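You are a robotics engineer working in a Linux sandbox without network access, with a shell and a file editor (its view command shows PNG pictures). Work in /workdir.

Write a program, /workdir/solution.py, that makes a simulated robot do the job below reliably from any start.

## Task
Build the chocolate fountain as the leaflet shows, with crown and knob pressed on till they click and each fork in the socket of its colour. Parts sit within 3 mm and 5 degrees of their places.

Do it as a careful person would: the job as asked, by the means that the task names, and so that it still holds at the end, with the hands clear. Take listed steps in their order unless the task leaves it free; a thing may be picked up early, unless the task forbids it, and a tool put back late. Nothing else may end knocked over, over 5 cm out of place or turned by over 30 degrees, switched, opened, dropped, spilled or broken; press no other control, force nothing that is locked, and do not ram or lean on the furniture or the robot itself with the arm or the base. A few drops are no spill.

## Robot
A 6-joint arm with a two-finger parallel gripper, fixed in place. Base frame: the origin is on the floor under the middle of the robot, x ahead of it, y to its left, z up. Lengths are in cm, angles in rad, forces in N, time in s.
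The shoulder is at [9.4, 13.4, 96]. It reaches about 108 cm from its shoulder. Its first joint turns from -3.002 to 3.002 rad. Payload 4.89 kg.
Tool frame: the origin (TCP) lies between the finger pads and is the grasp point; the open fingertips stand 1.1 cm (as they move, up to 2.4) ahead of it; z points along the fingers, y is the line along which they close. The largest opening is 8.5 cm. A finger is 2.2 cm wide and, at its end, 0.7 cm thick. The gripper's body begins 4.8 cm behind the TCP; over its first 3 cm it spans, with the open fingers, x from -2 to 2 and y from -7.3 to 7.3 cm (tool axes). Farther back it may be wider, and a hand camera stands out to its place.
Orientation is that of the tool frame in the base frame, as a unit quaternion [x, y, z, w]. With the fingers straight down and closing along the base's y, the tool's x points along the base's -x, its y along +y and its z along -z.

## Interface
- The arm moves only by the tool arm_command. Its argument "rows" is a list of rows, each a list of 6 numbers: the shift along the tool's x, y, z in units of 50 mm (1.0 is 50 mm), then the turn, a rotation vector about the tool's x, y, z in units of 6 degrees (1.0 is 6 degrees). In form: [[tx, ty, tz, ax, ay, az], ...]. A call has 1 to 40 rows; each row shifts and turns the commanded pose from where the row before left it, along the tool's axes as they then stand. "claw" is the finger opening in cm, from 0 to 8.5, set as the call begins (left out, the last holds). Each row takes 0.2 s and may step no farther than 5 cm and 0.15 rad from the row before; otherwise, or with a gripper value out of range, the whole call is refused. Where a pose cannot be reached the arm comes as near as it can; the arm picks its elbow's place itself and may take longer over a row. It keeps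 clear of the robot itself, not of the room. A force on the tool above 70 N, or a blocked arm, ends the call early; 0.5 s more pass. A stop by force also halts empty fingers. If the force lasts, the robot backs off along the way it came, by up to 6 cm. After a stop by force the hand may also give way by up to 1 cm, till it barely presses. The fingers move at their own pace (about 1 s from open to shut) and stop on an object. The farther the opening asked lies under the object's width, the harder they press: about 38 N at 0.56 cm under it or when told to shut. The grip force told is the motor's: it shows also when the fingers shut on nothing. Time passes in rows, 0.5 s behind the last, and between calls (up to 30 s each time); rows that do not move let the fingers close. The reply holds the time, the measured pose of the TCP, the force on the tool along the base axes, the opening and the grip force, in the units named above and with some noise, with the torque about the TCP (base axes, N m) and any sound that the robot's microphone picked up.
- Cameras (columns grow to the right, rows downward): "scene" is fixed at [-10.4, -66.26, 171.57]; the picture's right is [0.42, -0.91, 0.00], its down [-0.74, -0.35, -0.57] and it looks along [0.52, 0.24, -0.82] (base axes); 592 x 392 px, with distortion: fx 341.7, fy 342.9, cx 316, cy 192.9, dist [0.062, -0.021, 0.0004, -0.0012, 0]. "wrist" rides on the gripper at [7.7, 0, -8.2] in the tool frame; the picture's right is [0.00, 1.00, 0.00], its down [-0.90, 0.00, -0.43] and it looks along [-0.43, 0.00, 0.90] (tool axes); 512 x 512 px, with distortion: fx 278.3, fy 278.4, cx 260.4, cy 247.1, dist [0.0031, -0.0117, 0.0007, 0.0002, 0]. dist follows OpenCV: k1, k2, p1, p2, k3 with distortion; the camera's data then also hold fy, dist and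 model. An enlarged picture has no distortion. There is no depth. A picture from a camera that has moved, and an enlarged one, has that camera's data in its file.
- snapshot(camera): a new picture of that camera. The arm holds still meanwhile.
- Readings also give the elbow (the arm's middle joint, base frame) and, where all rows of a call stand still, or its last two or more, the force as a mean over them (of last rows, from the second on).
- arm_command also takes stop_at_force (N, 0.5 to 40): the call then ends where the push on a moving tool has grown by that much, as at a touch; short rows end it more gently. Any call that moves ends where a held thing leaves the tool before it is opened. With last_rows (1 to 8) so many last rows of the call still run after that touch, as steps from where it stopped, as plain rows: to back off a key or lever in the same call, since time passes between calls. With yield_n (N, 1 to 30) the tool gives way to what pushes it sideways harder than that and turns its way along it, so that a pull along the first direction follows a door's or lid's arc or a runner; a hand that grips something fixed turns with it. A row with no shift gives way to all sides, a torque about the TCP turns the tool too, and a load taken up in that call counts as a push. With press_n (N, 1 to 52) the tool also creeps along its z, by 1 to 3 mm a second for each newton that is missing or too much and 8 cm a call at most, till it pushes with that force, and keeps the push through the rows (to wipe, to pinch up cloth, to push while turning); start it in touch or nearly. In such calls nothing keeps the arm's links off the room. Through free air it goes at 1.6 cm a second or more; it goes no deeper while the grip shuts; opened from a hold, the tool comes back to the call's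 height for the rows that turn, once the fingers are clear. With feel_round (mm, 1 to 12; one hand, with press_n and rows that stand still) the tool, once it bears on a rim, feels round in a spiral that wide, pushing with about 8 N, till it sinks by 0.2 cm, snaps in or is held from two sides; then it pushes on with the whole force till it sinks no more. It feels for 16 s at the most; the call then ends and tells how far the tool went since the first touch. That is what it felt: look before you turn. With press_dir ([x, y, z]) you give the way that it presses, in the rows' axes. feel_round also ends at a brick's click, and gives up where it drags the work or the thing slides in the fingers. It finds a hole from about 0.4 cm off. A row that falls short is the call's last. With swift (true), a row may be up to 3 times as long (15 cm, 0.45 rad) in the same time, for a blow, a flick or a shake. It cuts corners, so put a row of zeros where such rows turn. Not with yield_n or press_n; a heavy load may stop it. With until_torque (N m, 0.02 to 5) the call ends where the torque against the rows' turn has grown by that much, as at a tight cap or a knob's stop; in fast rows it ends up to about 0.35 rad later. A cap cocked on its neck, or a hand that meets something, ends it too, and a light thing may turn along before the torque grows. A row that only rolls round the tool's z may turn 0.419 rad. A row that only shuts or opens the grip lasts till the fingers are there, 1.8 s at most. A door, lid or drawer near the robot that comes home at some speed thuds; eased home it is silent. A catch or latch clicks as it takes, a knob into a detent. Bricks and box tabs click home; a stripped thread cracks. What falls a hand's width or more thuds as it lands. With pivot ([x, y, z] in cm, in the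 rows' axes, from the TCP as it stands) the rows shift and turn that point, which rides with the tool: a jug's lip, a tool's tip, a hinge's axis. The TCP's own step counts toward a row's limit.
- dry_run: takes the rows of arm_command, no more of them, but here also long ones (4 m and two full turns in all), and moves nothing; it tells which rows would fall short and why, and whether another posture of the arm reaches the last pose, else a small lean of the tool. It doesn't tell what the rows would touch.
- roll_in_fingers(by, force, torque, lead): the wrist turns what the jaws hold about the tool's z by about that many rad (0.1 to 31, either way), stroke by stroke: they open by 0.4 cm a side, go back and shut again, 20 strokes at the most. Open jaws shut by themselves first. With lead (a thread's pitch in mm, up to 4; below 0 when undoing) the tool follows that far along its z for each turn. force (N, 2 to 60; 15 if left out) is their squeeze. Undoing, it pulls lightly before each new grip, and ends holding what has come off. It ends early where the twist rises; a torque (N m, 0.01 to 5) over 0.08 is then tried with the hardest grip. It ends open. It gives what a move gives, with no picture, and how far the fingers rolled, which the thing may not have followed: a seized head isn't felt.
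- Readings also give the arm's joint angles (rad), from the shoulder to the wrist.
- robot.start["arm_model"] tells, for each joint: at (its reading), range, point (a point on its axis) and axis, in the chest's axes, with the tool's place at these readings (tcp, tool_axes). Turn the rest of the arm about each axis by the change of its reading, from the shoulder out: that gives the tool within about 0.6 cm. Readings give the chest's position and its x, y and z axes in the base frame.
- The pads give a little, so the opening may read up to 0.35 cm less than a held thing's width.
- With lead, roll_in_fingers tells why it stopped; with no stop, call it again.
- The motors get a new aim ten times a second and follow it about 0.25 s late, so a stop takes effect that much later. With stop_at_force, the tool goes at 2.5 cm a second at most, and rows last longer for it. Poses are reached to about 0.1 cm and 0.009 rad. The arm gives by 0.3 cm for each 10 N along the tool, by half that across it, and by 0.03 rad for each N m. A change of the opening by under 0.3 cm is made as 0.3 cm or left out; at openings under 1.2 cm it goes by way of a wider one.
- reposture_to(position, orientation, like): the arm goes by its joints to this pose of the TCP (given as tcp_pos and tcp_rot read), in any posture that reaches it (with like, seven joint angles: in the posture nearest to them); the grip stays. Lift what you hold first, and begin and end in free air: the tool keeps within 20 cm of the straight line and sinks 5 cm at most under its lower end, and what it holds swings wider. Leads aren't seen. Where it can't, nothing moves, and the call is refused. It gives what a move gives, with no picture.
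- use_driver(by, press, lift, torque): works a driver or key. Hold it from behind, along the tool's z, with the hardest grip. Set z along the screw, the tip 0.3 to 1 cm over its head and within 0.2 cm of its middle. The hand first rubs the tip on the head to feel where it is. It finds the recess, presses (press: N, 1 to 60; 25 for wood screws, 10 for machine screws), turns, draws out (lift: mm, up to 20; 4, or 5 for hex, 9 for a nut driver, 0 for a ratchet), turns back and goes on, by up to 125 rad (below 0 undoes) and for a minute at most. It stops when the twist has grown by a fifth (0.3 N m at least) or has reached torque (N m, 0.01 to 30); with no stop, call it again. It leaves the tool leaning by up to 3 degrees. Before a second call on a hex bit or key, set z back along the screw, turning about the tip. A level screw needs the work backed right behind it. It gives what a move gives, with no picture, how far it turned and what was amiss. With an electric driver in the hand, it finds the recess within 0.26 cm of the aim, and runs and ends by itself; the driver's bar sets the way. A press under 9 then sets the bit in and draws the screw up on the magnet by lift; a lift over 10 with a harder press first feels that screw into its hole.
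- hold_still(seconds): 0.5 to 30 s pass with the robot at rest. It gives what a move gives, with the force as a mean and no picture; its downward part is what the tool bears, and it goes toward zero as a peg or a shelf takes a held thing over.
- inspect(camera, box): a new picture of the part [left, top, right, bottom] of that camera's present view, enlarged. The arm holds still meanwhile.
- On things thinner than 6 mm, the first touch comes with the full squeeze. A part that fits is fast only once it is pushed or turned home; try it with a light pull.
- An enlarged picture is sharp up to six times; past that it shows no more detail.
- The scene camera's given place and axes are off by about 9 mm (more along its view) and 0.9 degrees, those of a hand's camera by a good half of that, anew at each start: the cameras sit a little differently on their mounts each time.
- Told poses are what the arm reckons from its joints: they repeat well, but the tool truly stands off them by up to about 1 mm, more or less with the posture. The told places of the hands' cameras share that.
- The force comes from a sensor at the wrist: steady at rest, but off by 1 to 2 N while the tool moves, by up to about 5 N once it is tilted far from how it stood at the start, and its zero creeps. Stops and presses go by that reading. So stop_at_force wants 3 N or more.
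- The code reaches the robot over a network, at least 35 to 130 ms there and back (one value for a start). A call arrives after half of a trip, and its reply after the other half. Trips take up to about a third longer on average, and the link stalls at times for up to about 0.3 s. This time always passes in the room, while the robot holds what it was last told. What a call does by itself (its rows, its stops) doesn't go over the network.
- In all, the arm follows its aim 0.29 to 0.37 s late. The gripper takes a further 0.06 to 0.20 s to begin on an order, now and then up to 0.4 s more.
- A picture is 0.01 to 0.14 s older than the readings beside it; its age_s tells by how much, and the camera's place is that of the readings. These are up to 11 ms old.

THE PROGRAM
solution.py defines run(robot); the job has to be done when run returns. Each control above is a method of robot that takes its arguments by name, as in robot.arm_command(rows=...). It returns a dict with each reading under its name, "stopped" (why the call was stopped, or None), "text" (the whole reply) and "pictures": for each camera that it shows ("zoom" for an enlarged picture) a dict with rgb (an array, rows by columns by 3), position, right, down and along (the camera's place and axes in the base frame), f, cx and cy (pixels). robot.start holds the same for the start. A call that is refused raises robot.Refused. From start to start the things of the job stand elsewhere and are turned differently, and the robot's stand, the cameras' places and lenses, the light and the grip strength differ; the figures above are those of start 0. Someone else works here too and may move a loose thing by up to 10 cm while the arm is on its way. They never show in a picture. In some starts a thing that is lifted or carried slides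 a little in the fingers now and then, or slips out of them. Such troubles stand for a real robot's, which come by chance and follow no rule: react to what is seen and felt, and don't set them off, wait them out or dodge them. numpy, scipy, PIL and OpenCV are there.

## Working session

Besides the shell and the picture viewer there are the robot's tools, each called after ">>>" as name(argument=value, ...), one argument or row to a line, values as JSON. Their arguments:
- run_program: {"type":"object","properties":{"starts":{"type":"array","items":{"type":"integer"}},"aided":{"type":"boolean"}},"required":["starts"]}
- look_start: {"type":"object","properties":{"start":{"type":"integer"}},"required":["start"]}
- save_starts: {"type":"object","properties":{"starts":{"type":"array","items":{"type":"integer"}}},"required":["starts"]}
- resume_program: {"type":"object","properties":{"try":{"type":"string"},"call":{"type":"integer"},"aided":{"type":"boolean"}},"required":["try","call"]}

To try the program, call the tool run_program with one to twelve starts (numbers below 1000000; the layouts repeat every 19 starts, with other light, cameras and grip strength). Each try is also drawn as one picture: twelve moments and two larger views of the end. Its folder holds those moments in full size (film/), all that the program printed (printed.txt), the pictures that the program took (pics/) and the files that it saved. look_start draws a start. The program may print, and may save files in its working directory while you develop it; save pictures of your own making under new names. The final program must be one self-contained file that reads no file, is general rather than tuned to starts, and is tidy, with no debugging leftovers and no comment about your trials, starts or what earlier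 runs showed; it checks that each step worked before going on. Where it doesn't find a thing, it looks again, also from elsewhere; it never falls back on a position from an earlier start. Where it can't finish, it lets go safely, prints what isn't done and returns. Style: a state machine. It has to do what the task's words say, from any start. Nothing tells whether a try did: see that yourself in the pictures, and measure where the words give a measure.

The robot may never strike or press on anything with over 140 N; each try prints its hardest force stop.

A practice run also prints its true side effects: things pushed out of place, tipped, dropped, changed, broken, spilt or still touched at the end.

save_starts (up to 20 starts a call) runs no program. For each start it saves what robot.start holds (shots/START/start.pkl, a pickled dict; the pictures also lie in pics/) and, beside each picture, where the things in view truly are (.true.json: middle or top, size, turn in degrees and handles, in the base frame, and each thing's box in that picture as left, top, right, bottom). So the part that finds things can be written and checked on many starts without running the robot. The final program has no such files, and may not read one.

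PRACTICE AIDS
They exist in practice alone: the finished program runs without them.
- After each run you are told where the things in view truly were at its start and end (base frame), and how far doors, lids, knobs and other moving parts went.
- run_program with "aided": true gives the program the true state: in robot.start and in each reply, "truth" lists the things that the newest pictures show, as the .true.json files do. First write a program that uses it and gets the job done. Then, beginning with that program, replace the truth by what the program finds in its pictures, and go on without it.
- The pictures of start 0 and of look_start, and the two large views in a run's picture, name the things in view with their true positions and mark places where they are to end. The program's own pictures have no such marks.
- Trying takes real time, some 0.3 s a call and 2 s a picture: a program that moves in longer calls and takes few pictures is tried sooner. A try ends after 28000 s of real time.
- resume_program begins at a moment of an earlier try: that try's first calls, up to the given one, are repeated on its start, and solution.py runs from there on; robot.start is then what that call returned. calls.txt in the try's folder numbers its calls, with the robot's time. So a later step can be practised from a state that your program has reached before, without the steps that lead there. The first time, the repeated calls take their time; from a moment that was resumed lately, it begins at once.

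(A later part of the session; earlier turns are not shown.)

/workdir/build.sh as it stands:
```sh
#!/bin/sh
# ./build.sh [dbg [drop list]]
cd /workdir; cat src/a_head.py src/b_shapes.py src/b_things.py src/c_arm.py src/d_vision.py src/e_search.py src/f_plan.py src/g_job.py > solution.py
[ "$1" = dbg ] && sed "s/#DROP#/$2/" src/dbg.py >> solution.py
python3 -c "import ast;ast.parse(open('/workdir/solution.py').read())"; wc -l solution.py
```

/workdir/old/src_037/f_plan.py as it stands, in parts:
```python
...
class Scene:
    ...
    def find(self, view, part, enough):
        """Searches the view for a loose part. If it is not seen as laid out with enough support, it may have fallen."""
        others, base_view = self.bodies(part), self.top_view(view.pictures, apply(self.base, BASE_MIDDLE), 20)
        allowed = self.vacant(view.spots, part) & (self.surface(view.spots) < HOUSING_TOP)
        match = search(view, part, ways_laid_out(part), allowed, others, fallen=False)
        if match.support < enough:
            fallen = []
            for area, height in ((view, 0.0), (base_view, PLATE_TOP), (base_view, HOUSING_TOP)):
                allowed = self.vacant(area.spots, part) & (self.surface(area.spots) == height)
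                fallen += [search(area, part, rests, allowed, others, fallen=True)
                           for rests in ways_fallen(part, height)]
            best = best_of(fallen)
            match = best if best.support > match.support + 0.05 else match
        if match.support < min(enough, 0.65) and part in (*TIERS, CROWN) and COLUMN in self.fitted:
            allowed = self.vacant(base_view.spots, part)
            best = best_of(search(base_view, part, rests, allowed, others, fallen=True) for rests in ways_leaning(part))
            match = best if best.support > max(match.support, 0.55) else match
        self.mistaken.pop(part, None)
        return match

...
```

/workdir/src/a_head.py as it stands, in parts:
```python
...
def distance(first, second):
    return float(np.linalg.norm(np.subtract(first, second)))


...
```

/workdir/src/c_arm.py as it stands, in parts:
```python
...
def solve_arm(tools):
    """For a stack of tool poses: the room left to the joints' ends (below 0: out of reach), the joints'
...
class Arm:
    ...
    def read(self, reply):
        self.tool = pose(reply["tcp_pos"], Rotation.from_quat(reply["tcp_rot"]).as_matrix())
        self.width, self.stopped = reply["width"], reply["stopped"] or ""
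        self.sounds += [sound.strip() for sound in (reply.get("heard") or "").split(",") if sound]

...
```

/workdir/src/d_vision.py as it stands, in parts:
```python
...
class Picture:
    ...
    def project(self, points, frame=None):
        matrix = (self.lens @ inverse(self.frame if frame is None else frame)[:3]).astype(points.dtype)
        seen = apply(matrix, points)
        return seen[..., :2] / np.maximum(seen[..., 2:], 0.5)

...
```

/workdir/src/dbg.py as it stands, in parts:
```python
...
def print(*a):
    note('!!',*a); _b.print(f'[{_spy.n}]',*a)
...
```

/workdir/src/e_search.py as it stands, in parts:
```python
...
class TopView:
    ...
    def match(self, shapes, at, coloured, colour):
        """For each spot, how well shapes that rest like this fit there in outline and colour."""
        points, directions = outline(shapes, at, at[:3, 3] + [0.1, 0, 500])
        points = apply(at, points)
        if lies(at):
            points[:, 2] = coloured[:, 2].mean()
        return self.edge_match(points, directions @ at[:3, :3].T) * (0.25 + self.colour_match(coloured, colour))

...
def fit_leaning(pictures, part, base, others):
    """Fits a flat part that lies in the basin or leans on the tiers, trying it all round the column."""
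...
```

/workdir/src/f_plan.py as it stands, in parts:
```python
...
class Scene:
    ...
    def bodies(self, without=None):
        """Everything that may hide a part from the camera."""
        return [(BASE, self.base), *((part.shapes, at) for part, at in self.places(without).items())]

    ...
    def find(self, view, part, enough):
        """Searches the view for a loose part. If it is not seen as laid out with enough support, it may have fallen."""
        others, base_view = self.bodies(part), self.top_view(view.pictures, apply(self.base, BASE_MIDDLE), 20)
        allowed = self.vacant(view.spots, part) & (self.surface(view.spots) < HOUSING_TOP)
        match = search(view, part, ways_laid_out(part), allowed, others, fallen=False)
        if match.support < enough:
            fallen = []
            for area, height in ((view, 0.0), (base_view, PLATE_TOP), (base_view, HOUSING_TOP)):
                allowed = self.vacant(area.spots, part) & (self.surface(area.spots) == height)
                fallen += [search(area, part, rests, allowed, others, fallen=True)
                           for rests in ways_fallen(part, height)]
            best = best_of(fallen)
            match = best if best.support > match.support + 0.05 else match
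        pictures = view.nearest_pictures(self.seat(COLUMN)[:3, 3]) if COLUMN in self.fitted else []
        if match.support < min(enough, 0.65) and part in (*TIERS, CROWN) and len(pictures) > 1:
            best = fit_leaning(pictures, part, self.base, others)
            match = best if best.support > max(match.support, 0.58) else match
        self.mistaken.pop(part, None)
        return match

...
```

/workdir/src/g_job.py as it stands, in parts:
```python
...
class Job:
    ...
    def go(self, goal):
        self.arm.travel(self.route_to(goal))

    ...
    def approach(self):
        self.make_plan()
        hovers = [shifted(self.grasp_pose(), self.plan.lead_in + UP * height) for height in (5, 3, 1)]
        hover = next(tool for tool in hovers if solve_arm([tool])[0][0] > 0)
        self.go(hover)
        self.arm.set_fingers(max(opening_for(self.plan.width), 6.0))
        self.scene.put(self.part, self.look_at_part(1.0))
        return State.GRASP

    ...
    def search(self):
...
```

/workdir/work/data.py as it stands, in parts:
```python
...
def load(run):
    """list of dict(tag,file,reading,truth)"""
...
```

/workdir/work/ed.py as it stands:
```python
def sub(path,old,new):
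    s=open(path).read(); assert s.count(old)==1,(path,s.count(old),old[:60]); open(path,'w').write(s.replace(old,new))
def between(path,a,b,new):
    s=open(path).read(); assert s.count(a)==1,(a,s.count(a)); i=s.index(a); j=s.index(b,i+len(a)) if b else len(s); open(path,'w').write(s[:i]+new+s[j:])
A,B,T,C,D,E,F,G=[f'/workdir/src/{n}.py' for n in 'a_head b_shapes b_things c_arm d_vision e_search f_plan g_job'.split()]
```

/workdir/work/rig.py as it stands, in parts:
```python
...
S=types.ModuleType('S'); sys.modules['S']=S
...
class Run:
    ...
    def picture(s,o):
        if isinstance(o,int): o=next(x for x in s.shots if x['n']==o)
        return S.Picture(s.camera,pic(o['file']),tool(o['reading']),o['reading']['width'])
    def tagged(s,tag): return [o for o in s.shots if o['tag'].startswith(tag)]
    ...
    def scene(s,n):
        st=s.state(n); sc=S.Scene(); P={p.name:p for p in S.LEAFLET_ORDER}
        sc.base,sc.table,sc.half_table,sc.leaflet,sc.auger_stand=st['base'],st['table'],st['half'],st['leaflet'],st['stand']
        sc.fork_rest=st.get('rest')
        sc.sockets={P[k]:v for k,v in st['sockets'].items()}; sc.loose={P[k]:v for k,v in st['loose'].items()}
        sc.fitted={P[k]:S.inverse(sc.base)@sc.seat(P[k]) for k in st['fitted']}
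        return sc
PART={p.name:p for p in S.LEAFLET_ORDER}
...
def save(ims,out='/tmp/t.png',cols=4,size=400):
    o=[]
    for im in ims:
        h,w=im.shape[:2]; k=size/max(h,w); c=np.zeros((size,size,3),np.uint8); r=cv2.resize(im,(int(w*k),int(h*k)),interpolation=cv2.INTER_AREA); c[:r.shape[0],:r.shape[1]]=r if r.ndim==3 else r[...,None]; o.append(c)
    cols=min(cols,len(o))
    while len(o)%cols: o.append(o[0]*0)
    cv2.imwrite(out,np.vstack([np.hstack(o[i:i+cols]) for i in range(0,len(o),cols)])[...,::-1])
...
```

```bash
cd /workdir && cat > /tmp/v.py <<'E'
import sys; sys.path.insert(0,'work')
from rig import *
k=int(sys.argv[1]); jobs=[]
for d in sorted(glob.glob('runs/03[5-9]_*')+glob.glob('runs/046*')):
    st=pickle.load(open(d+'/states.pkl','rb'))
    for a,b in zip(st,st[1:]):
        if a['state']=='search' and 'column' in a['fitted'] and a['part'] in a['loose'] and S.distance(a['loose'][a['part']][:2,3],a['base'][:2,3])<10 and 'crown' not in a['fitted']: jobs.append((d,a,b))
for d,a,b in jobs[k::2][:9]:
    R=Run(d); sc=R.scene(a['n']); ps=[R.picture(o) for o in R.shots if a['n']<o['n']<=b['n']]
    P=next((PART[n] for n in ('small tier','crown') if n!=a['part'] and n not in a['fitted']),None)
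    if P is None: continue
    sc.loose.pop(PART[a['part']])
    m=S.fit_leaning(ps,P,sc.base,sc.bodies(P)); print(d[5:],'lost',a['part'],'absent',P.name,round(m.support,2),m.points,flush=True)
E
(timeout 560 python3 /tmp/v.py 0 > /tmp/a0 2>&1 & timeout 560 python3 /tmp/v.py 1 > /tmp/a1 2>&1; wait); cat /tmp/a0 /tmp/a1 | tail -40
```

```text
035_start157 lost large tier absent small tier 0.49 492
035_start157 lost large tier absent small tier 0.53 457
037_start145 lost medium tier absent small tier 0.47 490
037_start145 lost small tier absent crown 0.0 0
037_start159 lost medium tier absent small tier 0.43 356
037_start162 lost large tier absent small tier 0.45 508
037_start162 lost small tier absent crown 0.0 0
037_start163 lost large tier absent small tier 0.41 491
037_start163 lost small tier absent crown 0.0 0
035_start157 lost large tier absent small tier 0.54 492
037_start145 lost large tier absent small tier 0.44 450
037_start145 lost small tier absent crown 0.0 0
037_start159 lost large tier absent small tier 0.47 519
037_start159 lost small tier absent crown 0.0 0
037_start162 lost medium tier absent small tier 0.6 561
037_start163 lost medium tier absent small tier 0.44 482
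037_start167 lost large tier absent small tier 0.52 545
```

```bash
cd /workdir && cat > /tmp/e.py <<'E'
import sys; sys.path.insert(0,'work')
from ed import *
sub(F,"max(match.support, 0.58)","max(match.support, 0.55)")
sub(G,'''        hover = next(tool for tool in hovers if solve_arm([tool])[0][0] > 0)
        self.go(hover)''','''        self.go(hovers[np.argmax(solve_arm(hovers)[0] > 0)])''')
E
python3 /tmp/e.py && ./build.sh dbg "DROP=[('blue fork',0,2.5),('green fork',0,2.5),('yellow fork',0,2.5),('red fork',0,2.5)]"
```

```text
2122 solution.py
```

>>> run_program(
  starts=[182,183,186,187,188,190],
)

```text
start 182: the program ran to its end; ended at 1146 s after 592 calls; force stops 0; side effects: none; picture: runs/051_start182/film.png
truly, at the start (base frame, cm): fountain base middle [46.9, -65.1, 77.5], turned -23.0 degrees; fountain basin middle [66.1, -49.4, 75.7], turned -131.0 degrees; auger middle [21.5, -59.2, 81.0], turned -121.0 degrees; fountain column middle [30.7, -53.1, 81.1], turned -144.0 degrees; large tier middle [33.7, -86.0, 75.2], turned 135.0 degrees; medium tier middle [79.6, -40.8, 75.2], turned -131.0 degrees; small tier middle [94.5, -38.6, 75.2], turned -64.0 degrees; green dipping fork middle [48.3, -31.7, 76.0], turned -133.0 degrees; red dipping fork middle [45.6, -34.6, 76.0], turned -133.0 degrees; blue dipping fork middle [42.9, -37.6, 76.0], turned -133.0 degrees; yellow dipping fork middle [40.0, -40.6, 76.0], turned -133.0 degrees; fountain crown middle [87.0, -25.6, 75.1], turned 143.0 degrees; speed knob middle [73.4, -16.9, 74.9], turned 103.0 degrees; auger stand middle [21.5, -59.2, 75.2], turned -121.0 degrees
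truly, at the end (base frame, cm): fountain base middle [46.9, -65.1, 77.5], turned -23.0 degrees; fountain basin middle [48.0, -62.6, 80.2], turned -164.0 degrees; fountain column middle [47.9, -62.6, 85.9], turned -144.0 degrees; large tier middle [47.8, -62.6, 83.8], turned 150.0 degrees; medium tier middle [47.9, -62.6, 87.0], turned -154.0 degrees; small tier middle [47.9, -62.6, 90.0], turned -96.0 degrees; green dipping fork middle [41.8, -70.6, 76.7], turned -71.0 degrees; red dipping fork middle [45.6, -34.6, 76.0], turned -133.0 degrees; blue dipping fork middle [53.6, -72.0, 81.7], turned -71.0 degrees; yellow dipping fork middle [40.1, -40.5, 76.0], turned -133.0 degrees; fountain crown middle [47.9, -62.6, 93.3], turned 110.0 degrees; speed knob middle [43.8, -72.3, 76.9], turned 70.0 degrees; fork rest middle [44.4, -36.3, 74.9], turned -133.0 degrees
[256] blue fork, carry: TEST DROP
[328] blue fork, grasp: the fingers meet something on their way down
[434] green fork, carry: TEST DROP
[459] green fork, examine: it is not where it was seen
[530] green fork, examine: it is not where it was seen
[589] The green fork is nowhere to be seen.
[592] Not done: green fork, yellow fork, red fork.

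start 183: the program ran to its end; ended at 1269 s after 693 calls; force stops 0; side effects: fountain blue on the floor; picture: runs/051_start183/film.png
truly, at the start (base frame, cm): fountain base middle [48.5, -43.5, 77.5], turned 134.0 degrees; fountain basin middle [69.5, -54.6, 75.7], turned -127.0 degrees; auger middle [55.2, -59.7, 81.0], turned -126.0 degrees; fountain column middle [28.9, -67.0, 81.1], turned -39.0 degrees; large tier middle [37.0, -76.2, 75.2], turned 59.0 degrees; medium tier middle [89.7, -38.9, 75.2], turned 94.0 degrees; small tier middle [92.5, -17.1, 75.2], turned -146.0 degrees; green dipping fork middle [77.2, -19.0, 76.0], turned -144.0 degrees; red dipping fork middle [73.9, -21.4, 76.0], turned -144.0 degrees; blue dipping fork middle [70.7, -23.7, 76.0], turned -144.0 degrees; yellow dipping fork middle [67.3, -26.1, 76.0], turned -144.0 degrees; fountain crown middle [100.7, -8.8, 75.1], turned 67.0 degrees; speed knob middle [78.2, -30.7, 74.9], turned 153.0 degrees
truly, at the end (base frame, cm): fountain base middle [48.5, -43.5, 77.5], turned 134.0 degrees; fountain basin middle [46.6, -45.3, 80.2], turned -134.0 degrees; auger middle [46.6, -45.3, 85.6], turned 138.0 degrees; fountain column middle [46.6, -45.4, 85.9], turned 13.0 degrees; large tier middle [46.6, -45.4, 83.8], turned 73.0 degrees; medium tier middle [46.6, -45.4, 87.0], turned 58.0 degrees; small tier middle [46.6, -45.4, 90.0], turned 169.0 degrees; green dipping fork middle [77.2, -19.0, 76.0], turned -144.0 degrees; red dipping fork middle [73.9, -21.4, 76.0], turned -144.0 degrees; yellow dipping fork middle [67.3, -26.1, 76.0], turned -144.0 degrees; fountain crown middle [46.6, -45.4, 93.3], turned 11.0 degrees; speed knob middle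 [54.1, -38.0, 76.9], turned 97.0 degrees
[257] blue fork, carry: TEST DROP
[282] blue fork, examine: it is not where it was seen
[315] blue fork, examine: it is not where it was seen
[348] blue fork, examine: it is not where it was seen
[381] blue fork, examine: it is not where it was seen
[433] blue fork, examine: it is not where it was seen
[485] blue fork, examine: it is not where it was seen
[518] blue fork, examine: it is not where it was seen
[570] blue fork, examine: it is not where it was seen
[603] blue fork, examine: it is not where it was seen
[655] blue fork, examine: it is not where it was seen
[688] blue fork, examine: it is not where it was seen
[693] Not done: blue fork, green fork, yellow fork, red fork.

start 186: the program ran to its end; ended at 577 s after 336 calls; force stops 0; side effects: none; picture: runs/051_start186/film.png
truly, at the start (base frame, cm): fountain base middle [47.5, -44.9, 77.5], turned -2.0 degrees; fountain basin middle [73.2, -32.4, 75.7], turned -134.0 degrees; auger middle [29.0, -62.9, 81.0], turned -136.0 degrees; fountain column middle [18.2, -58.0, 81.1], turned 127.0 degrees; large tier middle [36.9, -74.6, 75.2], turned 147.0 degrees; medium tier middle [88.6, -23.8, 75.2], turned 146.0 degrees; small tier middle [98.7, -32.3, 75.2], turned 21.0 degrees; green dipping fork middle [63.5, -15.3, 76.0], turned -119.0 degrees; red dipping fork middle [61.5, -18.8, 76.0], turned -119.0 degrees; blue dipping fork middle [59.6, -22.2, 76.0], turned -119.0 degrees; yellow dipping fork middle [57.6, -25.8, 76.0], turned -119.0 degrees; fountain crown middle [71.5, -10.6, 75.1], turned -148.0 degrees; speed knob middle [91.9, -12.7, 74.9], turned 86.0 degrees; fork rest middle [60.7, -20.7, 74.9], turned -119.0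 degrees
truly, at the end (base frame, cm): fountain base middle [47.5, -44.9, 77.5], turned -2.0 degrees; fountain basin middle [47.7, -42.3, 80.2], turned -158.0 degrees; auger middle [47.6, -42.3, 85.6], turned -3.0 degrees; fountain column middle [47.6, -42.3, 85.9], turned 118.0 degrees; large tier middle [47.6, -42.3, 83.8], turned 165.0 degrees; medium tier middle [47.6, -42.3, 87.0], turned 114.0 degrees; small tier middle [47.7, -42.3, 90.0], turned -11.0 degrees; green dipping fork middle [63.5, -15.2, 76.0], turned -119.0 degrees; red dipping fork middle [61.6, -18.7, 76.0], turned -119.0 degrees; blue dipping fork middle [56.1, -43.0, 76.6], turned 149.0 degrees; yellow dipping fork middle [57.6, -25.8, 76.0], turned -119.0 degrees; fountain crown middle [47.6, -42.3, 93.3], turned 141.0 degrees; speed knob middle [47.2, -52.7, 76.9], turned 63.0 degrees
[263] blue fork, carry: TEST DROP
[333] The blue fork is nowhere to be seen.
[336] Not done: blue fork, green fork, yellow fork, red fork.

start 187: the program ran to its end; ended at 1977 s after 935 calls; force stops 0; side effects: none; picture: runs/051_start187/film.png
truly, at the start (base frame, cm): fountain base middle [55.0, -59.2, 77.5], turned 34.0 degrees; fountain basin middle [74.0, -39.0, 75.7], turned -136.0 degrees; auger middle [33.5, -51.8, 81.0], turned -97.0 degrees; fountain column middle [19.3, -64.9, 81.1], turned 80.0 degrees; large tier middle [48.4, -84.4, 75.2], turned -22.0 degrees; medium tier middle [100.7, -39.7, 75.2], turned 169.0 degrees; small tier middle [73.0, -13.1, 75.2], turned 151.0 degrees; green dipping fork middle [63.8, -19.3, 76.0], turned -128.0 degrees; red dipping fork middle [61.3, -22.4, 76.0], turned -128.0 degrees; blue dipping fork middle [58.8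, -25.6, 76.0], turned -128.0 degrees; yellow dipping fork middle [56.3, -28.8, 76.0], turned -128.0 degrees; fountain crown middle [88.6, -14.3, 75.1], turned -43.0 degrees; speed knob middle [41.9, -34.8, 74.9], turned -173.0 degrees; fork rest middle [60.2, -24.2, 74.9], turned -128.0 degrees
truly, at the end (base frame, cm): fountain base middle [54.8, -58.9, 77.5], turned 34.0 degrees; fountain basin middle [53.3, -56.6, 80.2], turned -162.0 degrees; fountain column middle [53.3, -56.8, 85.9], turned 153.0 degrees; large tier middle [53.3, -56.8, 83.8], turned -7.0 degrees; medium tier middle [53.3, -56.8, 87.0], turned 133.0 degrees; small tier middle [53.3, -56.7, 90.0], turned 116.0 degrees; green dipping fork middle [69.0, -59.8, 74.7], turned -171.0 degrees; red dipping fork middle [61.4, -22.3, 76.0], turned -128.0 degrees; blue dipping fork middle [64.2, -57.0, 81.7], turned -157.0 degrees; yellow dipping fork middle [56.4, -28.7, 76.0], turned -128.0 degrees; fountain crown middle [53.3, -56.8, 93.3], turned -80.0 degrees; speed knob middle [59.2, -65.4, 76.9], turned 142.0 degrees; leaflet middle [79.0, -71.0, 87.3], turned -135.0 degrees; auger stand middle [33.5, -51.8, 75.2], turned -97.0 degrees; fork rest middle [60.3, -24.0, 74.9], turned -128.0 degrees
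[258] blue fork, carry: TEST DROP
[293] blue fork, drag: it slipped out of the fingers
[430] blue fork, grasp: the fingers meet something on their way down
[465] blue fork, grasp: the fingers meet something on their way down
[500] blue fork, grasp: the fingers meet something on their way down
[535] blue fork, grasp: the fingers meet something on their way down
[570] blue fork, grasp: the fingers meet something on their way down
[605] blue fork, grasp: the fingers meet something on their way down
[675] green fork, carry: TEST DROP
[700] green fork, examine: it is not where it was seen
[747] green fork, search: there is no place to look from
[817] green fork, grasp: the fingers meet something on their way down
[821] green fork, search: there is no place to look from
[855] green fork, grasp: the fingers meet something on their way down
[859] green fork, search: there is no place to look from
[892] green fork, grasp: the fingers meet something on their way down
[896] green fork, search: there is no place to look from
[930] green fork, grasp: the fingers meet something on their way down
[935] green fork, park: there is no place to look from
[935] Not done: green fork, yellow fork, red fork.

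start 188: the program ran to its end; ended at 1047 s after 576 calls; force stops 0; side effects: none; picture: runs/051_start188/film.png
truly, at the start (base frame, cm): fountain base middle [54.8, -51.1, 77.5], turned 11.0 degrees; fountain basin middle [79.8, -34.4, 75.7], turned -134.0 degrees; auger middle [29.8, -62.5, 81.0], turned -146.0 degrees; fountain column middle [24.4, -68.4, 81.1], turned -105.0 degrees; large tier middle [40.9, -76.7, 75.2], turned 106.0 degrees; medium tier middle [93.9, -14.9, 75.2], turned -37.0 degrees; small tier middle [79.0, -7.9, 75.2], turned 114.0 degrees; green dipping fork middle [67.4, -13.4, 76.0], turned -135.0 degrees; red dipping fork middle [64.6, -16.3, 76.0], turned -135.0 degrees; blue dipping fork middle [61.8, -19.1, 76.0], turned -135.0 degrees; yellow dipping fork middle [58.9, -22.1, 76.0], turned -135.0 degrees; fountain crown middle [103.4, -34.9, 75.1], turned 172.0 degrees; speed knob middle [83.9, -0.9, 74.9], turned -127.0 degrees; auger stand middle [29.8, -62.5, 75.2], turned -146.0 degrees
truly, at the end (base frame, cm): fountain base middle [54.8, -51.1, 77.5], turned 11.0 degrees; fountain basin middle [54.3, -48.4, 80.2], turned -154.0 degrees; auger middle [54.3, -48.4, 85.6], turned 12.0 degrees; fountain column middle [54.3, -48.4, 85.9], turned -102.0 degrees; large tier middle [54.3, -48.4, 83.8], turned 142.0 degrees; medium tier middle [54.3, -48.4, 87.0], turned -76.0 degrees; small tier middle [54.3, -48.5, 90.0], turned 75.0 degrees; green dipping fork middle [61.4, -57.3, 81.7], turned 125.0 degrees; red dipping fork middle [49.8, -58.2, 81.3], turned 133.0 degrees; blue dipping fork middle [64.2, -52.9, 81.7], turned -124.0 degrees; yellow dipping fork middle [51.2, -59.4, 81.7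], turned 178.0 degrees; fountain crown middle [54.3, -48.4, 93.3], turned 144.0 degrees; speed knob middle [56.4, -58.7, 76.9], turned -176.0 degrees
[149] large tier, carry: it slipped out of the fingers
[191] large tier, align: it slipped out of the fingers
[299] blue fork, carry: TEST DROP
[366] green fork, carry: TEST DROP
[437] yellow fork, carry: TEST DROP
[503] red fork, carry: TEST DROP
[573] The red fork is nowhere to be seen.
[576] Not done: red fork.

start 190: the program ran to its end; ended at 593 s after 343 calls; force stops 0; side effects: none; picture: runs/051_start190/film.png
truly, at the start (base frame, cm): fountain base middle [48.3, -46.9, 77.5], turned 46.0 degrees; fountain basin middle [71.4, -37.4, 75.7], turned -136.0 degrees; auger middle [32.6, -62.2, 81.0], turned -110.0 degrees; fountain column middle [25.1, -51.2, 81.1], turned -26.0 degrees; large tier middle [25.1, -76.8, 75.2], turned 97.0 degrees; medium tier middle [80.1, -24.2, 75.2], turned 143.0 degrees; small tier middle [90.4, -17.3, 75.2], turned -31.0 degrees; green dipping fork middle [60.3, -12.3, 76.0], turned -114.0 degrees; red dipping fork middle [58.6, -16.0, 76.0], turned -114.0 degrees; blue dipping fork middle [57.0, -19.6, 76.0], turned -114.0 degrees; yellow dipping fork middle [55.3, -23.4, 76.0], turned -114.0 degrees; fountain crown middle [75.5, -13.3, 75.1], turned -142.0 degrees; speed knob middle [34.3, -32.7, 74.9], turned -149.0 degrees; fork rest middle [57.9, -18.0, 74.9], turned -114.0 degrees
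truly, at the end (base frame, cm): fountain base middle [48.3, -46.9, 77.5], turned 46.0 degrees; fountain basin middle [46.5, -45.0, 80.2], turned -129.0 degrees; auger middle [46.4, -45.1, 85.6], turned 45.0 degrees; fountain column middle [46.4, -45.1, 85.9], turned 45.0 degrees; large tier middle [46.4, -45.0, 83.8], turned 122.0 degrees; medium tier middle [46.4, -45.1, 87.0], turned 109.0 degrees; small tier middle [46.4, -45.1, 90.0], turned -75.0 degrees; green dipping fork middle [60.3, -12.3, 76.0], turned -114.0 degrees; red dipping fork middle [58.6, -16.0, 76.0], turned -114.0 degrees; blue dipping fork middle [58.7, -43.6, 81.3], turned -80.0 degrees; yellow dipping fork middle [55.3, -23.4, 76.0], turned -114.0 degrees; fountain crown middle [46.4, -45.1, 93.3], turned 175.0 degrees; speed knob middle [53.9, -52.4, 76.9], turned -174.0 degrees
[256] blue fork, carry: TEST DROP
[281] blue fork, examine: it is not where it was seen
[340] The blue fork is nowhere to be seen.
[343] Not done: blue fork, green fork, yellow fork, red fork.
```

```bash
cd /workdir && cat > /tmp/s.py <<'E'
import glob,re,collections,pickle,numpy as np
n=0; C=collections.Counter(); 
for run in sorted(glob.glob('/workdir/runs/0[2345]*')):
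    k=int(run.split('/')[-1][:3])
    if k not in (25,26,27,28,29,30,31,32,33,34,40,46): continue
    try: T=open(run+'/log.txt').read().splitlines()
    except OSError: continue
    if any('TEST' in l for l in T): continue
    n+=1; base=None; stop=None
    for l in T:
        m=re.search(r'base \[(\S+), (\S+)\]',l)
        if m: base=np.array([float(m[1]),float(m[2])])
        m=re.search(r'stop .*?\[(\S+), (\S+), (\S+)\]',l)
        if m: stop=np.array([float(x) for x in m.groups()])
        m=re.search(r'!! ([a-z ]+), (\w+): (it slipped|the fingers have lost)',l)
        if m: C[m[1]]+=1; print(run[-12:],m[1],m[2],'from hub',round(np.linalg.norm(stop[:2]-base)),'z',round(stop[2]-74)) if 'fork' in m[1] or m[1] in('knob','crown','auger','column') else None
print(n,C)
E
python3 /tmp/s.py; cat > /tmp/v.py <<'E'
import sys; sys.path.insert(0,'work')
from rig import *
ims=[]
for run,tag,c in (('051_start182','search green',(41.8,-70.6,76.7)),('051_start186','search blue',(56.1,-43,76.6)),('051_start188','search red',(49.8,-58.2,79)),('051_start190','search blue',(58.7,-43.6,79))):
    R=Run(run)
    for o in R.tagged(tag)[:3]:
        p=R.picture(o); u=p.project(np.array(c)).astype(int); h=90
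        im=cv2.copyMakeBorder(p.rgb,h,h,h,h,0); ims.append(cv2.resize(im[u[1]:u[1]+2*h,u[0]:u[0]+2*h],(400,400),interpolation=cv2.INTER_CUBIC))
save(ims,cols=3,size=400)
E
python3 /tmp/v.py
```

```text
/025_start72 column carry from hub 0 z 32
/025_start74 crown carry from hub 48 z 19
/025_start74 green fork carry from hub 18 z 23
/025_start76 yellow fork carry from hub 20 z 27
/025_start80 crown carry from hub 49 z 9
/026_start72 column carry from hub 24 z 21
/026_start83 blue fork carry from hub 28 z 9
/026_start84 crown carry from hub 33 z 9
028_start119 column carry from hub 21 z 21
028_start119 yellow fork carry from hub 20 z 21
028_start122 crown carry from hub 55 z 9
028_start123 crown carry from hub 23 z 14
029_start121 crown carry from hub 60 z 9
029_start127 column carry from hub 20 z 25
030_start127 crown carry from hub 39 z 9
030_start139 crown carry from hub 43 z 9
030_start139 crown carry from hub 29 z 9
030_start141 crown carry from hub 44 z 9
030_start141 crown carry from hub 8 z 25
033_start147 column carry from hub 20 z 34
033_start150 knob carry from hub 43 z 12
033_start156 knob carry from hub 44 z 20
033_start156 knob set_down from hub 66 z 6
033_start156 knob set_down from hub 66 z 6
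033_start157 column carry from hub 21 z 24
033_start157 column carry from hub 21 z 27
034_start158 crown carry from hub 14 z 25
034_start161 column carry from hub 36 z 17
034_start164 red fork carry from hub 36 z 19
034_start165 crown carry from hub 47 z 9
034_start165 crown carry from hub 24 z 17
034_start165 green fork carry from hub 26 z 17
040_start174 red fork carry from hub 27 z 8
046_start184 crown carry from hub 45 z 9
046_start184 crown carry from hub 34 z 9
046_start189 column carry from hub 44 z 16
116 Counter({'medium tier': 17, 'crown': 16, 'small tier': 10, 'column': 9, 'large tier': 8, 'basin': 4, 'knob': 4, 'green fork': 2, 'yellow fork': 2, 'red fork': 2, 'blue fork': 1})
```

View /tmp/t.png

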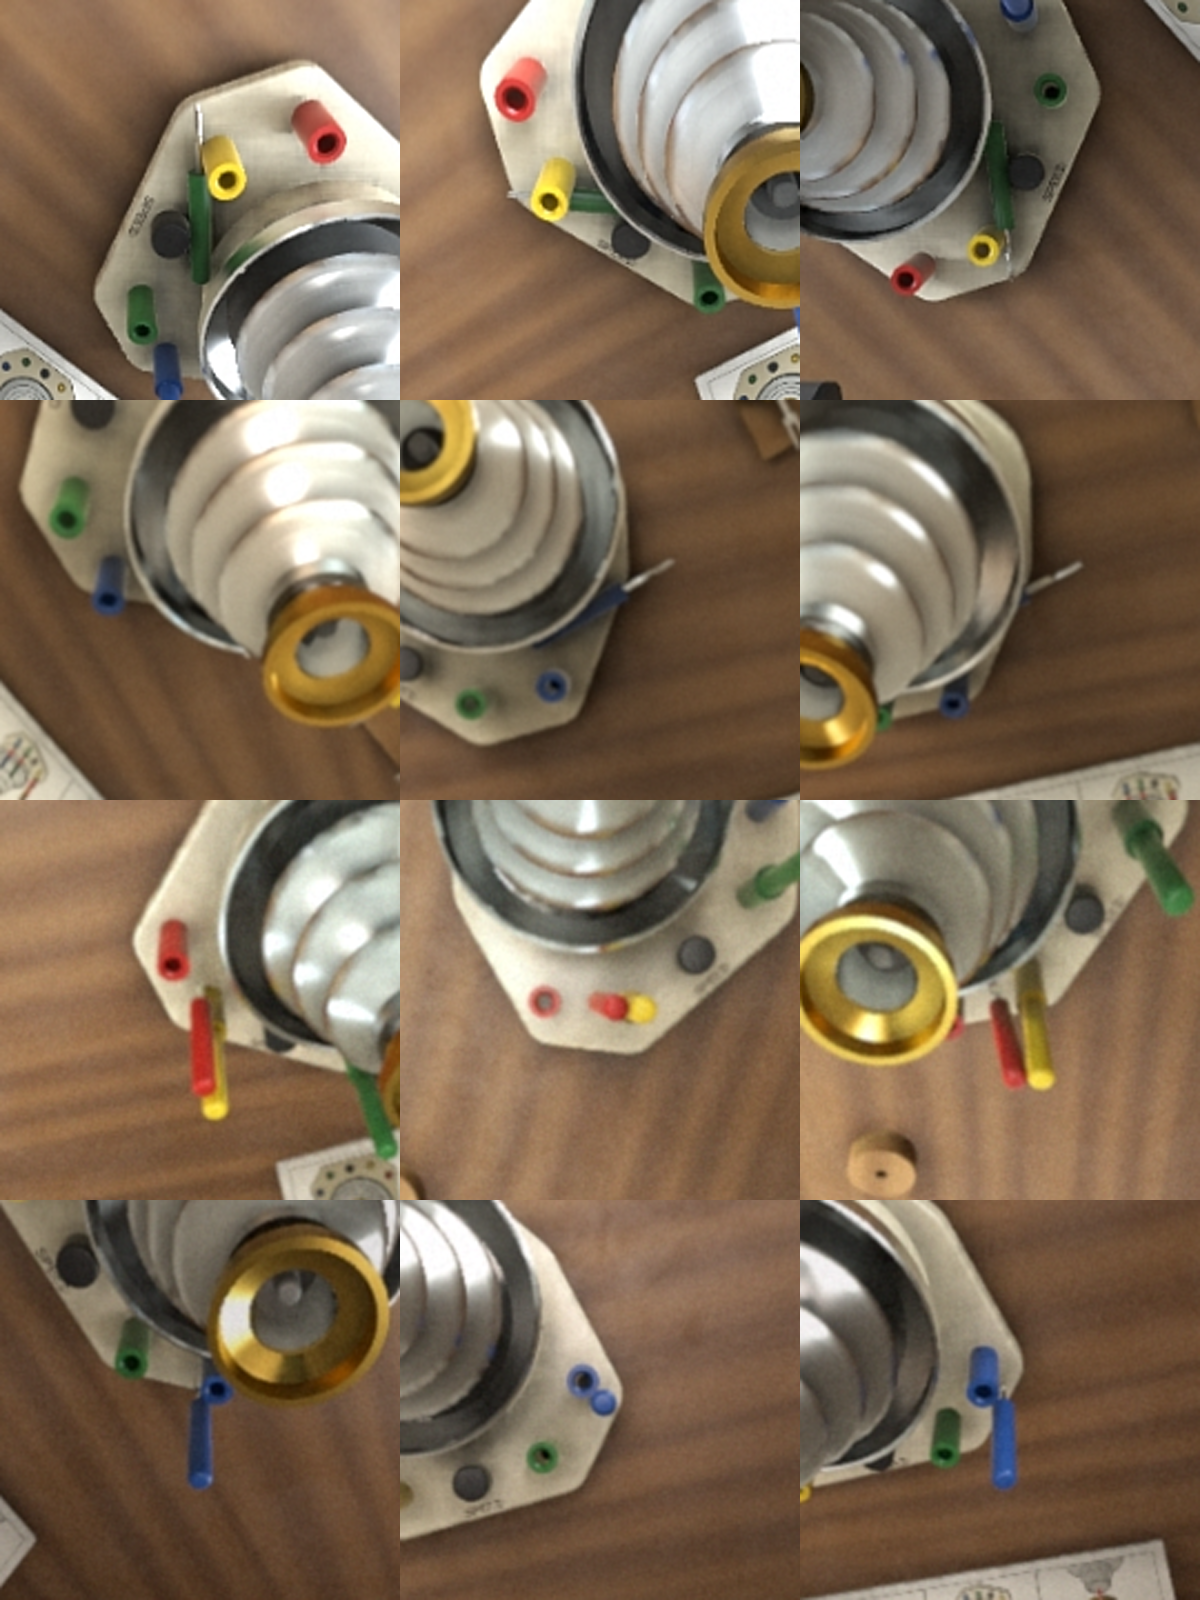

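```bash
cd /workdir && awk '/green fork, carry: TEST/{f=1} f' runs/051_start182/log.txt | head -32 | cut -c1-130; echo; awk '/green fork, carry: TEST/{f=1} f' runs/051_start187/log.txt | grep -v "search fallen" | sed -n '8,62p' | cut -c1-170
```

```text
[434 844s] !! green fork, carry: TEST DROP
[434 844s] RECOVER GREEN FORK cpu 176
[437 849s] SEARCH GREEN FORK cpu 176
[447 866s]    search green fork 0.51 212 [45.04, -70.19, 76.0] 90.0 
[447 866s]    search fallen green fork 0.0 0 
[447 866s]    search fallen green fork 0.46 221 [45.12, -70.19, 76.87] 94.6 
[447 866s]    search fallen green fork 0.0 0 
[447 866s]    seated green fork 0.41 287 [48.63, -74.03, 81.8] 1.2 
[447 866s]      off [-0.13, -0.16, 0.1]
[447 866s]    stuck green fork 0.0 287 [48.51, -73.84, 82.04] 3.4 
[447 866s] EXAMINE GREEN FORK cpu 185
[459 893s]    examined green fork 0.41 240 [45.24, -70.3, 76.58] 89.5 
[459 893s] !! green fork, examine: it is not where it was seen
[459 893s] RECOVER GREEN FORK cpu 187
[461 898s] SURVEY GREEN FORK cpu 187
[480 922s] MAP GREEN FORK cpu 187
[480 922s]    search green fork 0.0 0 
[480 922s]    search fallen green fork 0.0 0 
[480 922s]    search fallen green fork 0.38 193 [49.07, -73.42, 77.46] 97.9 
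[480 922s]    search fallen green fork 0.0 0 
[480 922s]    search yellow fork 0.82 390 [40.04, -40.51, 76.0] 90.0 
[480 922s]    search red fork 0.71 388 [45.6, -34.59, 76.0] 90.0 
[480 922s] CHOOSE GREEN FORK cpu 201
[480 922s] SURVEY GREEN FORK cpu 201
[499 959s] MAP GREEN FORK cpu 202
[499 959s]    search green fork 0.0 0 
[499 959s]    search fallen green fork 0.0 0 
[499 959s]    search fallen green fork 0.0 0 
[499 959s]    search fallen green fork 0.0 0 
[499 959s]    search yellow fork 0.78 389 [39.98, -40.49, 76.0] 90.0 
[499 959s]    search red fork 0.67 389 [45.58, -34.56, 76.0] 90.0 
[499 959s] CHOOSE GREEN FORK cpu 217

[688 1346s] EXAMINE GREEN FORK cpu 282
[700 1373s]    examined green fork 0.37 491 [66.82, -62.9, 74.86] 105.2 
[700 1373s] !! green fork, examine: it is not where it was seen
[700 1373s] RECOVER GREEN FORK cpu 283
[702 1378s] SURVEY GREEN FORK cpu 283
[721 1403s] MAP GREEN FORK cpu 283
[721 1403s]    search green fork 0.0 0 
[721 1403s]    search yellow fork 0.72 261 [56.35, -28.67, 76.0] 90.0 
[721 1403s]    search red fork 0.7 261 [61.31, -22.22, 76.0] 90.0 
[721 1403s] CHOOSE GREEN FORK cpu 297
[721 1403s] EXAMINE GREEN FORK cpu 297
[733 1433s]    examined green fork 0.73 507 [66.76, -64.09, 74.57] 90.0 
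[733 1433s] APPROACH GREEN FORK cpu 300
[734 1433s]    plan DRAG 348.55 tilt 47 roll [0.79, 0.86] spin 104
[737 1457s]    look green fork 0.8 123 [66.72, -64.08, 74.57] 90.0 
[737 1457s] GRASP GREEN FORK cpu 314
[738 1457s]    plan DRAG 349.02 tilt 47 roll [0.8, 0.87] spin 103
[738 1457s] DRAG GREEN FORK cpu 328
[743 1482s]     stop stopped in row 25: the force on the tool changed by as much  [68.84, -62.09, 77.12] [-1.8, 2.6, -0.7] 0.77 
[746 1491s] SEARCH GREEN FORK cpu 328
[747 1493s] !! green fork, search: there is no place to look from
[747 1493s] RECOVER GREEN FORK cpu 328
[749 1498s] SEARCH GREEN FORK cpu 328
[758 1511s]    search green fork 0.54 338 [67.3, -59.49, 76.0] 90.0 
[758 1511s]    seated green fork 0.25 274 [63.44, -61.9, 81.68] 0.5 
[758 1511s]      off [0.22, 0.03, -0.02]
[758 1511s]    stuck green fork 0.36 311 [63.52, -61.92, 81.97] 13.8 
[758 1511s] EXAMINE GREEN FORK cpu 336
[770 1535s]    examined green fork 0.73 445 [67.24, -59.94, 74.69] 90.6 
[770 1535s] APPROACH GREEN FORK cpu 337
[771 1535s]    plan DRAG 155.83 tilt 56 roll [-2.45, -2.35] spin 103
[775 1563s]    look green fork 0.83 126 [67.65, -59.92, 74.69] 90.6 
[775 1563s] GRASP GREEN FORK cpu 352
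[776 1563s]    plan DRAG 166.36 tilt 52 roll [-2.34, -2.27] spin 102
[776 1563s] DRAG GREEN FORK cpu 369
[782 1593s]     stop stopped in row 24: the force on the tool changed by as much  [68.4, -54.44, 77.59] [-0.3, 2.4, -1.0] 0.9 
[783 1598s]     stop stopped in row 18: the force on the tool changed by as much  [68.77, -51.61, 76.35] [0.2, 2.9, -2.4] 0.9 thud
[785 1601s] SEARCH GREEN FORK cpu 370
[795 1617s]    search green fork 0.49 369 [69.02, -59.77, 76.0] 90.0 
[795 1617s] EXAMINE GREEN FORK cpu 376
[807 1639s]    examined green fork 0.87 518 [69.03, -59.78, 74.64] 90.1 
[807 1639s] APPROACH GREEN FORK cpu 378
[808 1639s]    plan DRAG 144.77 tilt 31 roll [0.6, 0.64] spin 113
[811 1665s]    look green fork 0.96 126 [69.05, -59.75, 74.64] 90.1 
[811 1665s] GRASP GREEN FORK cpu 393
[812 1665s]    plan SET_DOWN 80.78 tilt 15 roll [0.59, 0.94] spin 108
[815 1682s]    look green fork 0.94 126 [69.05, -59.75, 74.64] 90.1 
[817 1686s]     stop stopped in row 6: the force on the tool changed by as much a [69.55, -59.13, 77.13] [-1.8, 1.0, 0.9] 2.82 
[817 1686s] !! green fork, grasp: the fingers meet something on their way down
[817 1686s] RECOVER GREEN FORK cpu 407
[820 1691s] SEARCH GREEN FORK cpu 407
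[821 1692s] !! green fork, search: there is no place to look from
[821 1692s] RECOVER GREEN FORK cpu 407
[823 1696s] SEARCH GREEN FORK cpu 407
[832 1711s]    search green fork 0.47 387 [68.57, -59.64, 76.0] 90.0 
```

```bash
cd /workdir && cat > /tmp/v.py <<'E'
import sys; sys.path.insert(0,'work')
from rig import *
ims=[]
R=Run('051_start187')
for n in (428,463,815,853):
    o=min(R.shots,key=lambda o:abs(o['n']-n)); p=R.picture(o); ims.append(p.rgb); print(o['n'],o['tag'])
for o in [o for o in R.tagged('examine green') if 795<o['n']<=807]: ims.append(R.picture(o).rgb)
for o in [o for o in R.tagged('examine blue') if 430<o['n']<=465]: ims.append(R.picture(o).rgb)
save(ims,cols=4,size=420)
for l in R.L:
    if l['n'] in (747,821,817,820,430) : print(l['n'],l['call'],l['text'][:600].replace('\n',' | '))
E
python3 /tmp/v.py; awk '/blue fork, drag: it slipped/{f=1} f' runs/051_start187/log.txt | grep  "plan\|examined\|stop\|!!\|base" | sed -n '1,32p' | cut -c1-170
```

```text
428 grasp blue fork
463 grasp blue fork
815 grasp green fork
853 grasp green fork
430 arm_command t: 887.9 | tcp_pos: [61.21, -70.43, 77.56] | tcp_rot: [0.911, 0.291, 0.279, -0.091] | wrist_force: [2.9, -1.1, 1.5] | moment: [0.01, 0.36, 0.14] | width: 2.75 | finger_force: 0.1 | joint angles: [-1.208, 1.29, 0.0, 0.497, 1.614, 0.998, 1.265] | elbow: [21.21, -37.91, 107.79] | joints allow a turn about the tool's z of: [1.745, -4.189] | chest position: [0.01, -0.01, 96.0] | chest axes: [[1.0, 0.0, 0.0], [0.0, 1.0, 0.0], [0.0, 0.0, 1.0]] | stopped in row 6: the force on the tool changed by as much as was asked; the commanded pose now lies on the row's line, as far along as the tool got
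747 arm_command t: 1493.1 | tcp_pos: [69.4, -57.05, 79.56] | tcp_rot: [0.624, 0.671, -0.398, -0.024] | wrist_force: [-2.4, 3.1, -2.6] | mean force: [-2.42, 3.13, -2.47] | moment: [-0.48, -0.05, 0.35] | width: 8.51 | finger_force: 0.1 | joint angles: [-0.684, 1.246, 0.0, 0.641, 1.751, 2.384, 0.873] | elbow: [37.7, -24.91, 109.6] | joints allow a turn about the tool's z of: [2.094, -3.84] | chest position: [0.01, -0.01, 96.0] | chest axes: [[1.0, 0.0, 0.0], [0.0, 1.0, 0.0], [0.0, 0.0, 1.0]]
817 arm_command t: 1685.5 | tcp_pos: [69.55, -59.13, 77.13] | tcp_rot: [0.645, 0.753, -0.111, -0.062] | wrist_force: [-1.8, 1.0, 0.9] | moment: [-0.14, -0.19, 0.08] | width: 2.82 | finger_force: 0.8 | joint angles: [-0.84, 1.251, 0.0, 0.522, 1.677, 1.806, 0.588] | elbow: [33.5, -29.5, 109.41] | joints allow a turn about the tool's z of: [2.443, -3.491] | chest position: [0.01, -0.01, 96.0] | chest axes: [[1.0, 0.0, 0.0], [0.0, 1.0, 0.0], [0.0, 0.0, 1.0]] | stopped in row 6: the force on the tool changed by as much as was asked; the commanded pose now lies on the row's line, as far along as the tool got
820 arm_command t: 1690.7 | tcp_pos: [69.5, -59.17, 80.09] | tcp_rot: [0.645, 0.753, -0.11, -0.061] | wrist_force: [-1.6, 1.4, -0.8] | moment: [-0.17, -0.18, 0.07] | width: 4.32 | finger_force: 0.0 | joint angles: [-0.84, 1.223, 0.0, 0.501, 1.63, 1.806, 0.588] | elbow: [33.2, -29.29, 110.5] | joints allow a turn about the tool's z of: [2.443, -3.491] | chest position: [0.01, -0.01, 96.0] | chest axes: [[1.0, 0.0, 0.0], [0.0, 1.0, 0.0], [0.0, 0.0, 1.0]]
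821 arm_command t: 1692.4 | tcp_pos: [69.5, -59.17, 80.08] | tcp_rot: [0.645, 0.753, -0.11, -0.061] | wrist_force: [-1.7, 1.3, -0.9] | mean force: [-1.59, 1.33, -0.9] | moment: [-0.15, -0.19, 0.07] | width: 8.48 | finger_force: 0.1 | joint angles: [-0.84, 1.223, 0.0, 0.501, 1.63, 1.806, 0.588] | elbow: [33.2, -29.29, 110.39] | joints allow a turn about the tool's z of: [2.443, -3.491] | chest position: [0.01, -0.01, 96.0] | chest axes: [[1.0, 0.0, 0.0], [0.0, 1.0, 0.0], [0.0, 0.0, 1.0]]
[293 530s] !! blue fork, drag: it slipped out of the fingers
[318 573s]    examined blue fork 0.87 545 [72.1, -62.04, 74.67] 89.8 
[319 573s]    plan DRAG 244.78 tilt 3 roll [1.57, 1.52] spin -67
[323 595s]    plan DRAG 248.28 tilt 3 roll [1.58, 1.52] spin -67
[327 621s]     stop stopped in row 25: the force on the tool changed by as much  [69.92, -63.8, 77.43] [-0.2, 0.3, 0.8] 0.9 
[352 671s]    examined blue fork 0.92 544 [69.28, -64.22, 74.7] 89.9 
[353 671s]    plan DRAG 217.54 tilt 17 roll [1.45, 1.4] spin -67
[357 692s]    plan DRAG 218.9 tilt 17 roll [-1.52, -1.58] spin -67
[361 724s]     stop stopped in row 26: the force on the tool changed by as much  [67.64, -65.5, 77.74] [-1.5, 1.5, 0.6] 0.83 
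[386 773s]    examined blue fork 0.88 544 [66.23, -66.58, 74.61] 89.5 
[387 773s]    plan DRAG 169.74 tilt 34 roll [1.29, 1.23] spin -67
[391 796s]    plan DRAG 170.89 tilt 34 roll [1.29, 1.23] spin -67
[395 823s]     stop stopped in row 25: the force on the tool changed by as much  [64.38, -67.95, 77.68] [2.1, -0.3, 2.3] 0.7 
[420 872s]    examined blue fork 0.88 531 [63.16, -69.0, 74.73] 90.0 
[421 872s]    plan FIT 99.91 tilt 34 roll [1.27, 1.81] spin -80
[425 880s]    plan FIT 99.71 tilt 34 roll [1.27, 1.81] spin -80
[430 888s]     stop stopped in row 6: the force on the tool changed by as much a [61.21, -70.43, 77.56] [2.9, -1.1, 1.5] 2.75 
[430 888s] !! blue fork, grasp: the fingers meet something on their way down
[455 936s]    examined blue fork 0.93 528 [63.17, -69.0, 74.66] 89.9 
[456 936s]    plan FIT 99.99 tilt 34 roll [-1.87, -1.33] spin -80
[460 948s]    plan FIT 99.66 tilt 34 roll [-1.87, -1.33] spin -80
[465 956s]     stop stopped in row 6: the force on the tool changed by as much a [61.14, -70.51, 77.59] [2.7, -0.3, 2.4] 2.82 
[465 956s] !! blue fork, grasp: the fingers meet something on their way down
[490 998s]    examined blue fork 0.91 530 [63.17, -69.02, 74.62] 89.7 
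[491 998s]    plan FIT 133.67 tilt 22 roll [1.34, 0.53] spin -40
[495 1006s]    plan FIT 134.38 tilt 22 roll [1.34, 0.53] spin -40
[500 1013s]     stop stopped in row 6: the force on the tool changed by as much a [60.37, -71.02, 77.41] [1.8, -0.5, 0.8] 2.82 
[500 1013s] !! blue fork, grasp: the fingers meet something on their way down
[525 1059s]    examined blue fork 0.91 530 [63.16, -69.01, 74.62] 89.7 
[526 1059s]    plan FIT 136.47 tilt 22 roll [-1.8, -2.61] spin -40
[530 1071s]    plan FIT 136.67 tilt 22 roll [-1.8, -2.61] spin -40
[535 1079s]     stop stopped in row 6: the force on the tool changed by as much a [60.36, -71.04, 77.29] [1.8, 0.2, 1.0] 2.82 
```

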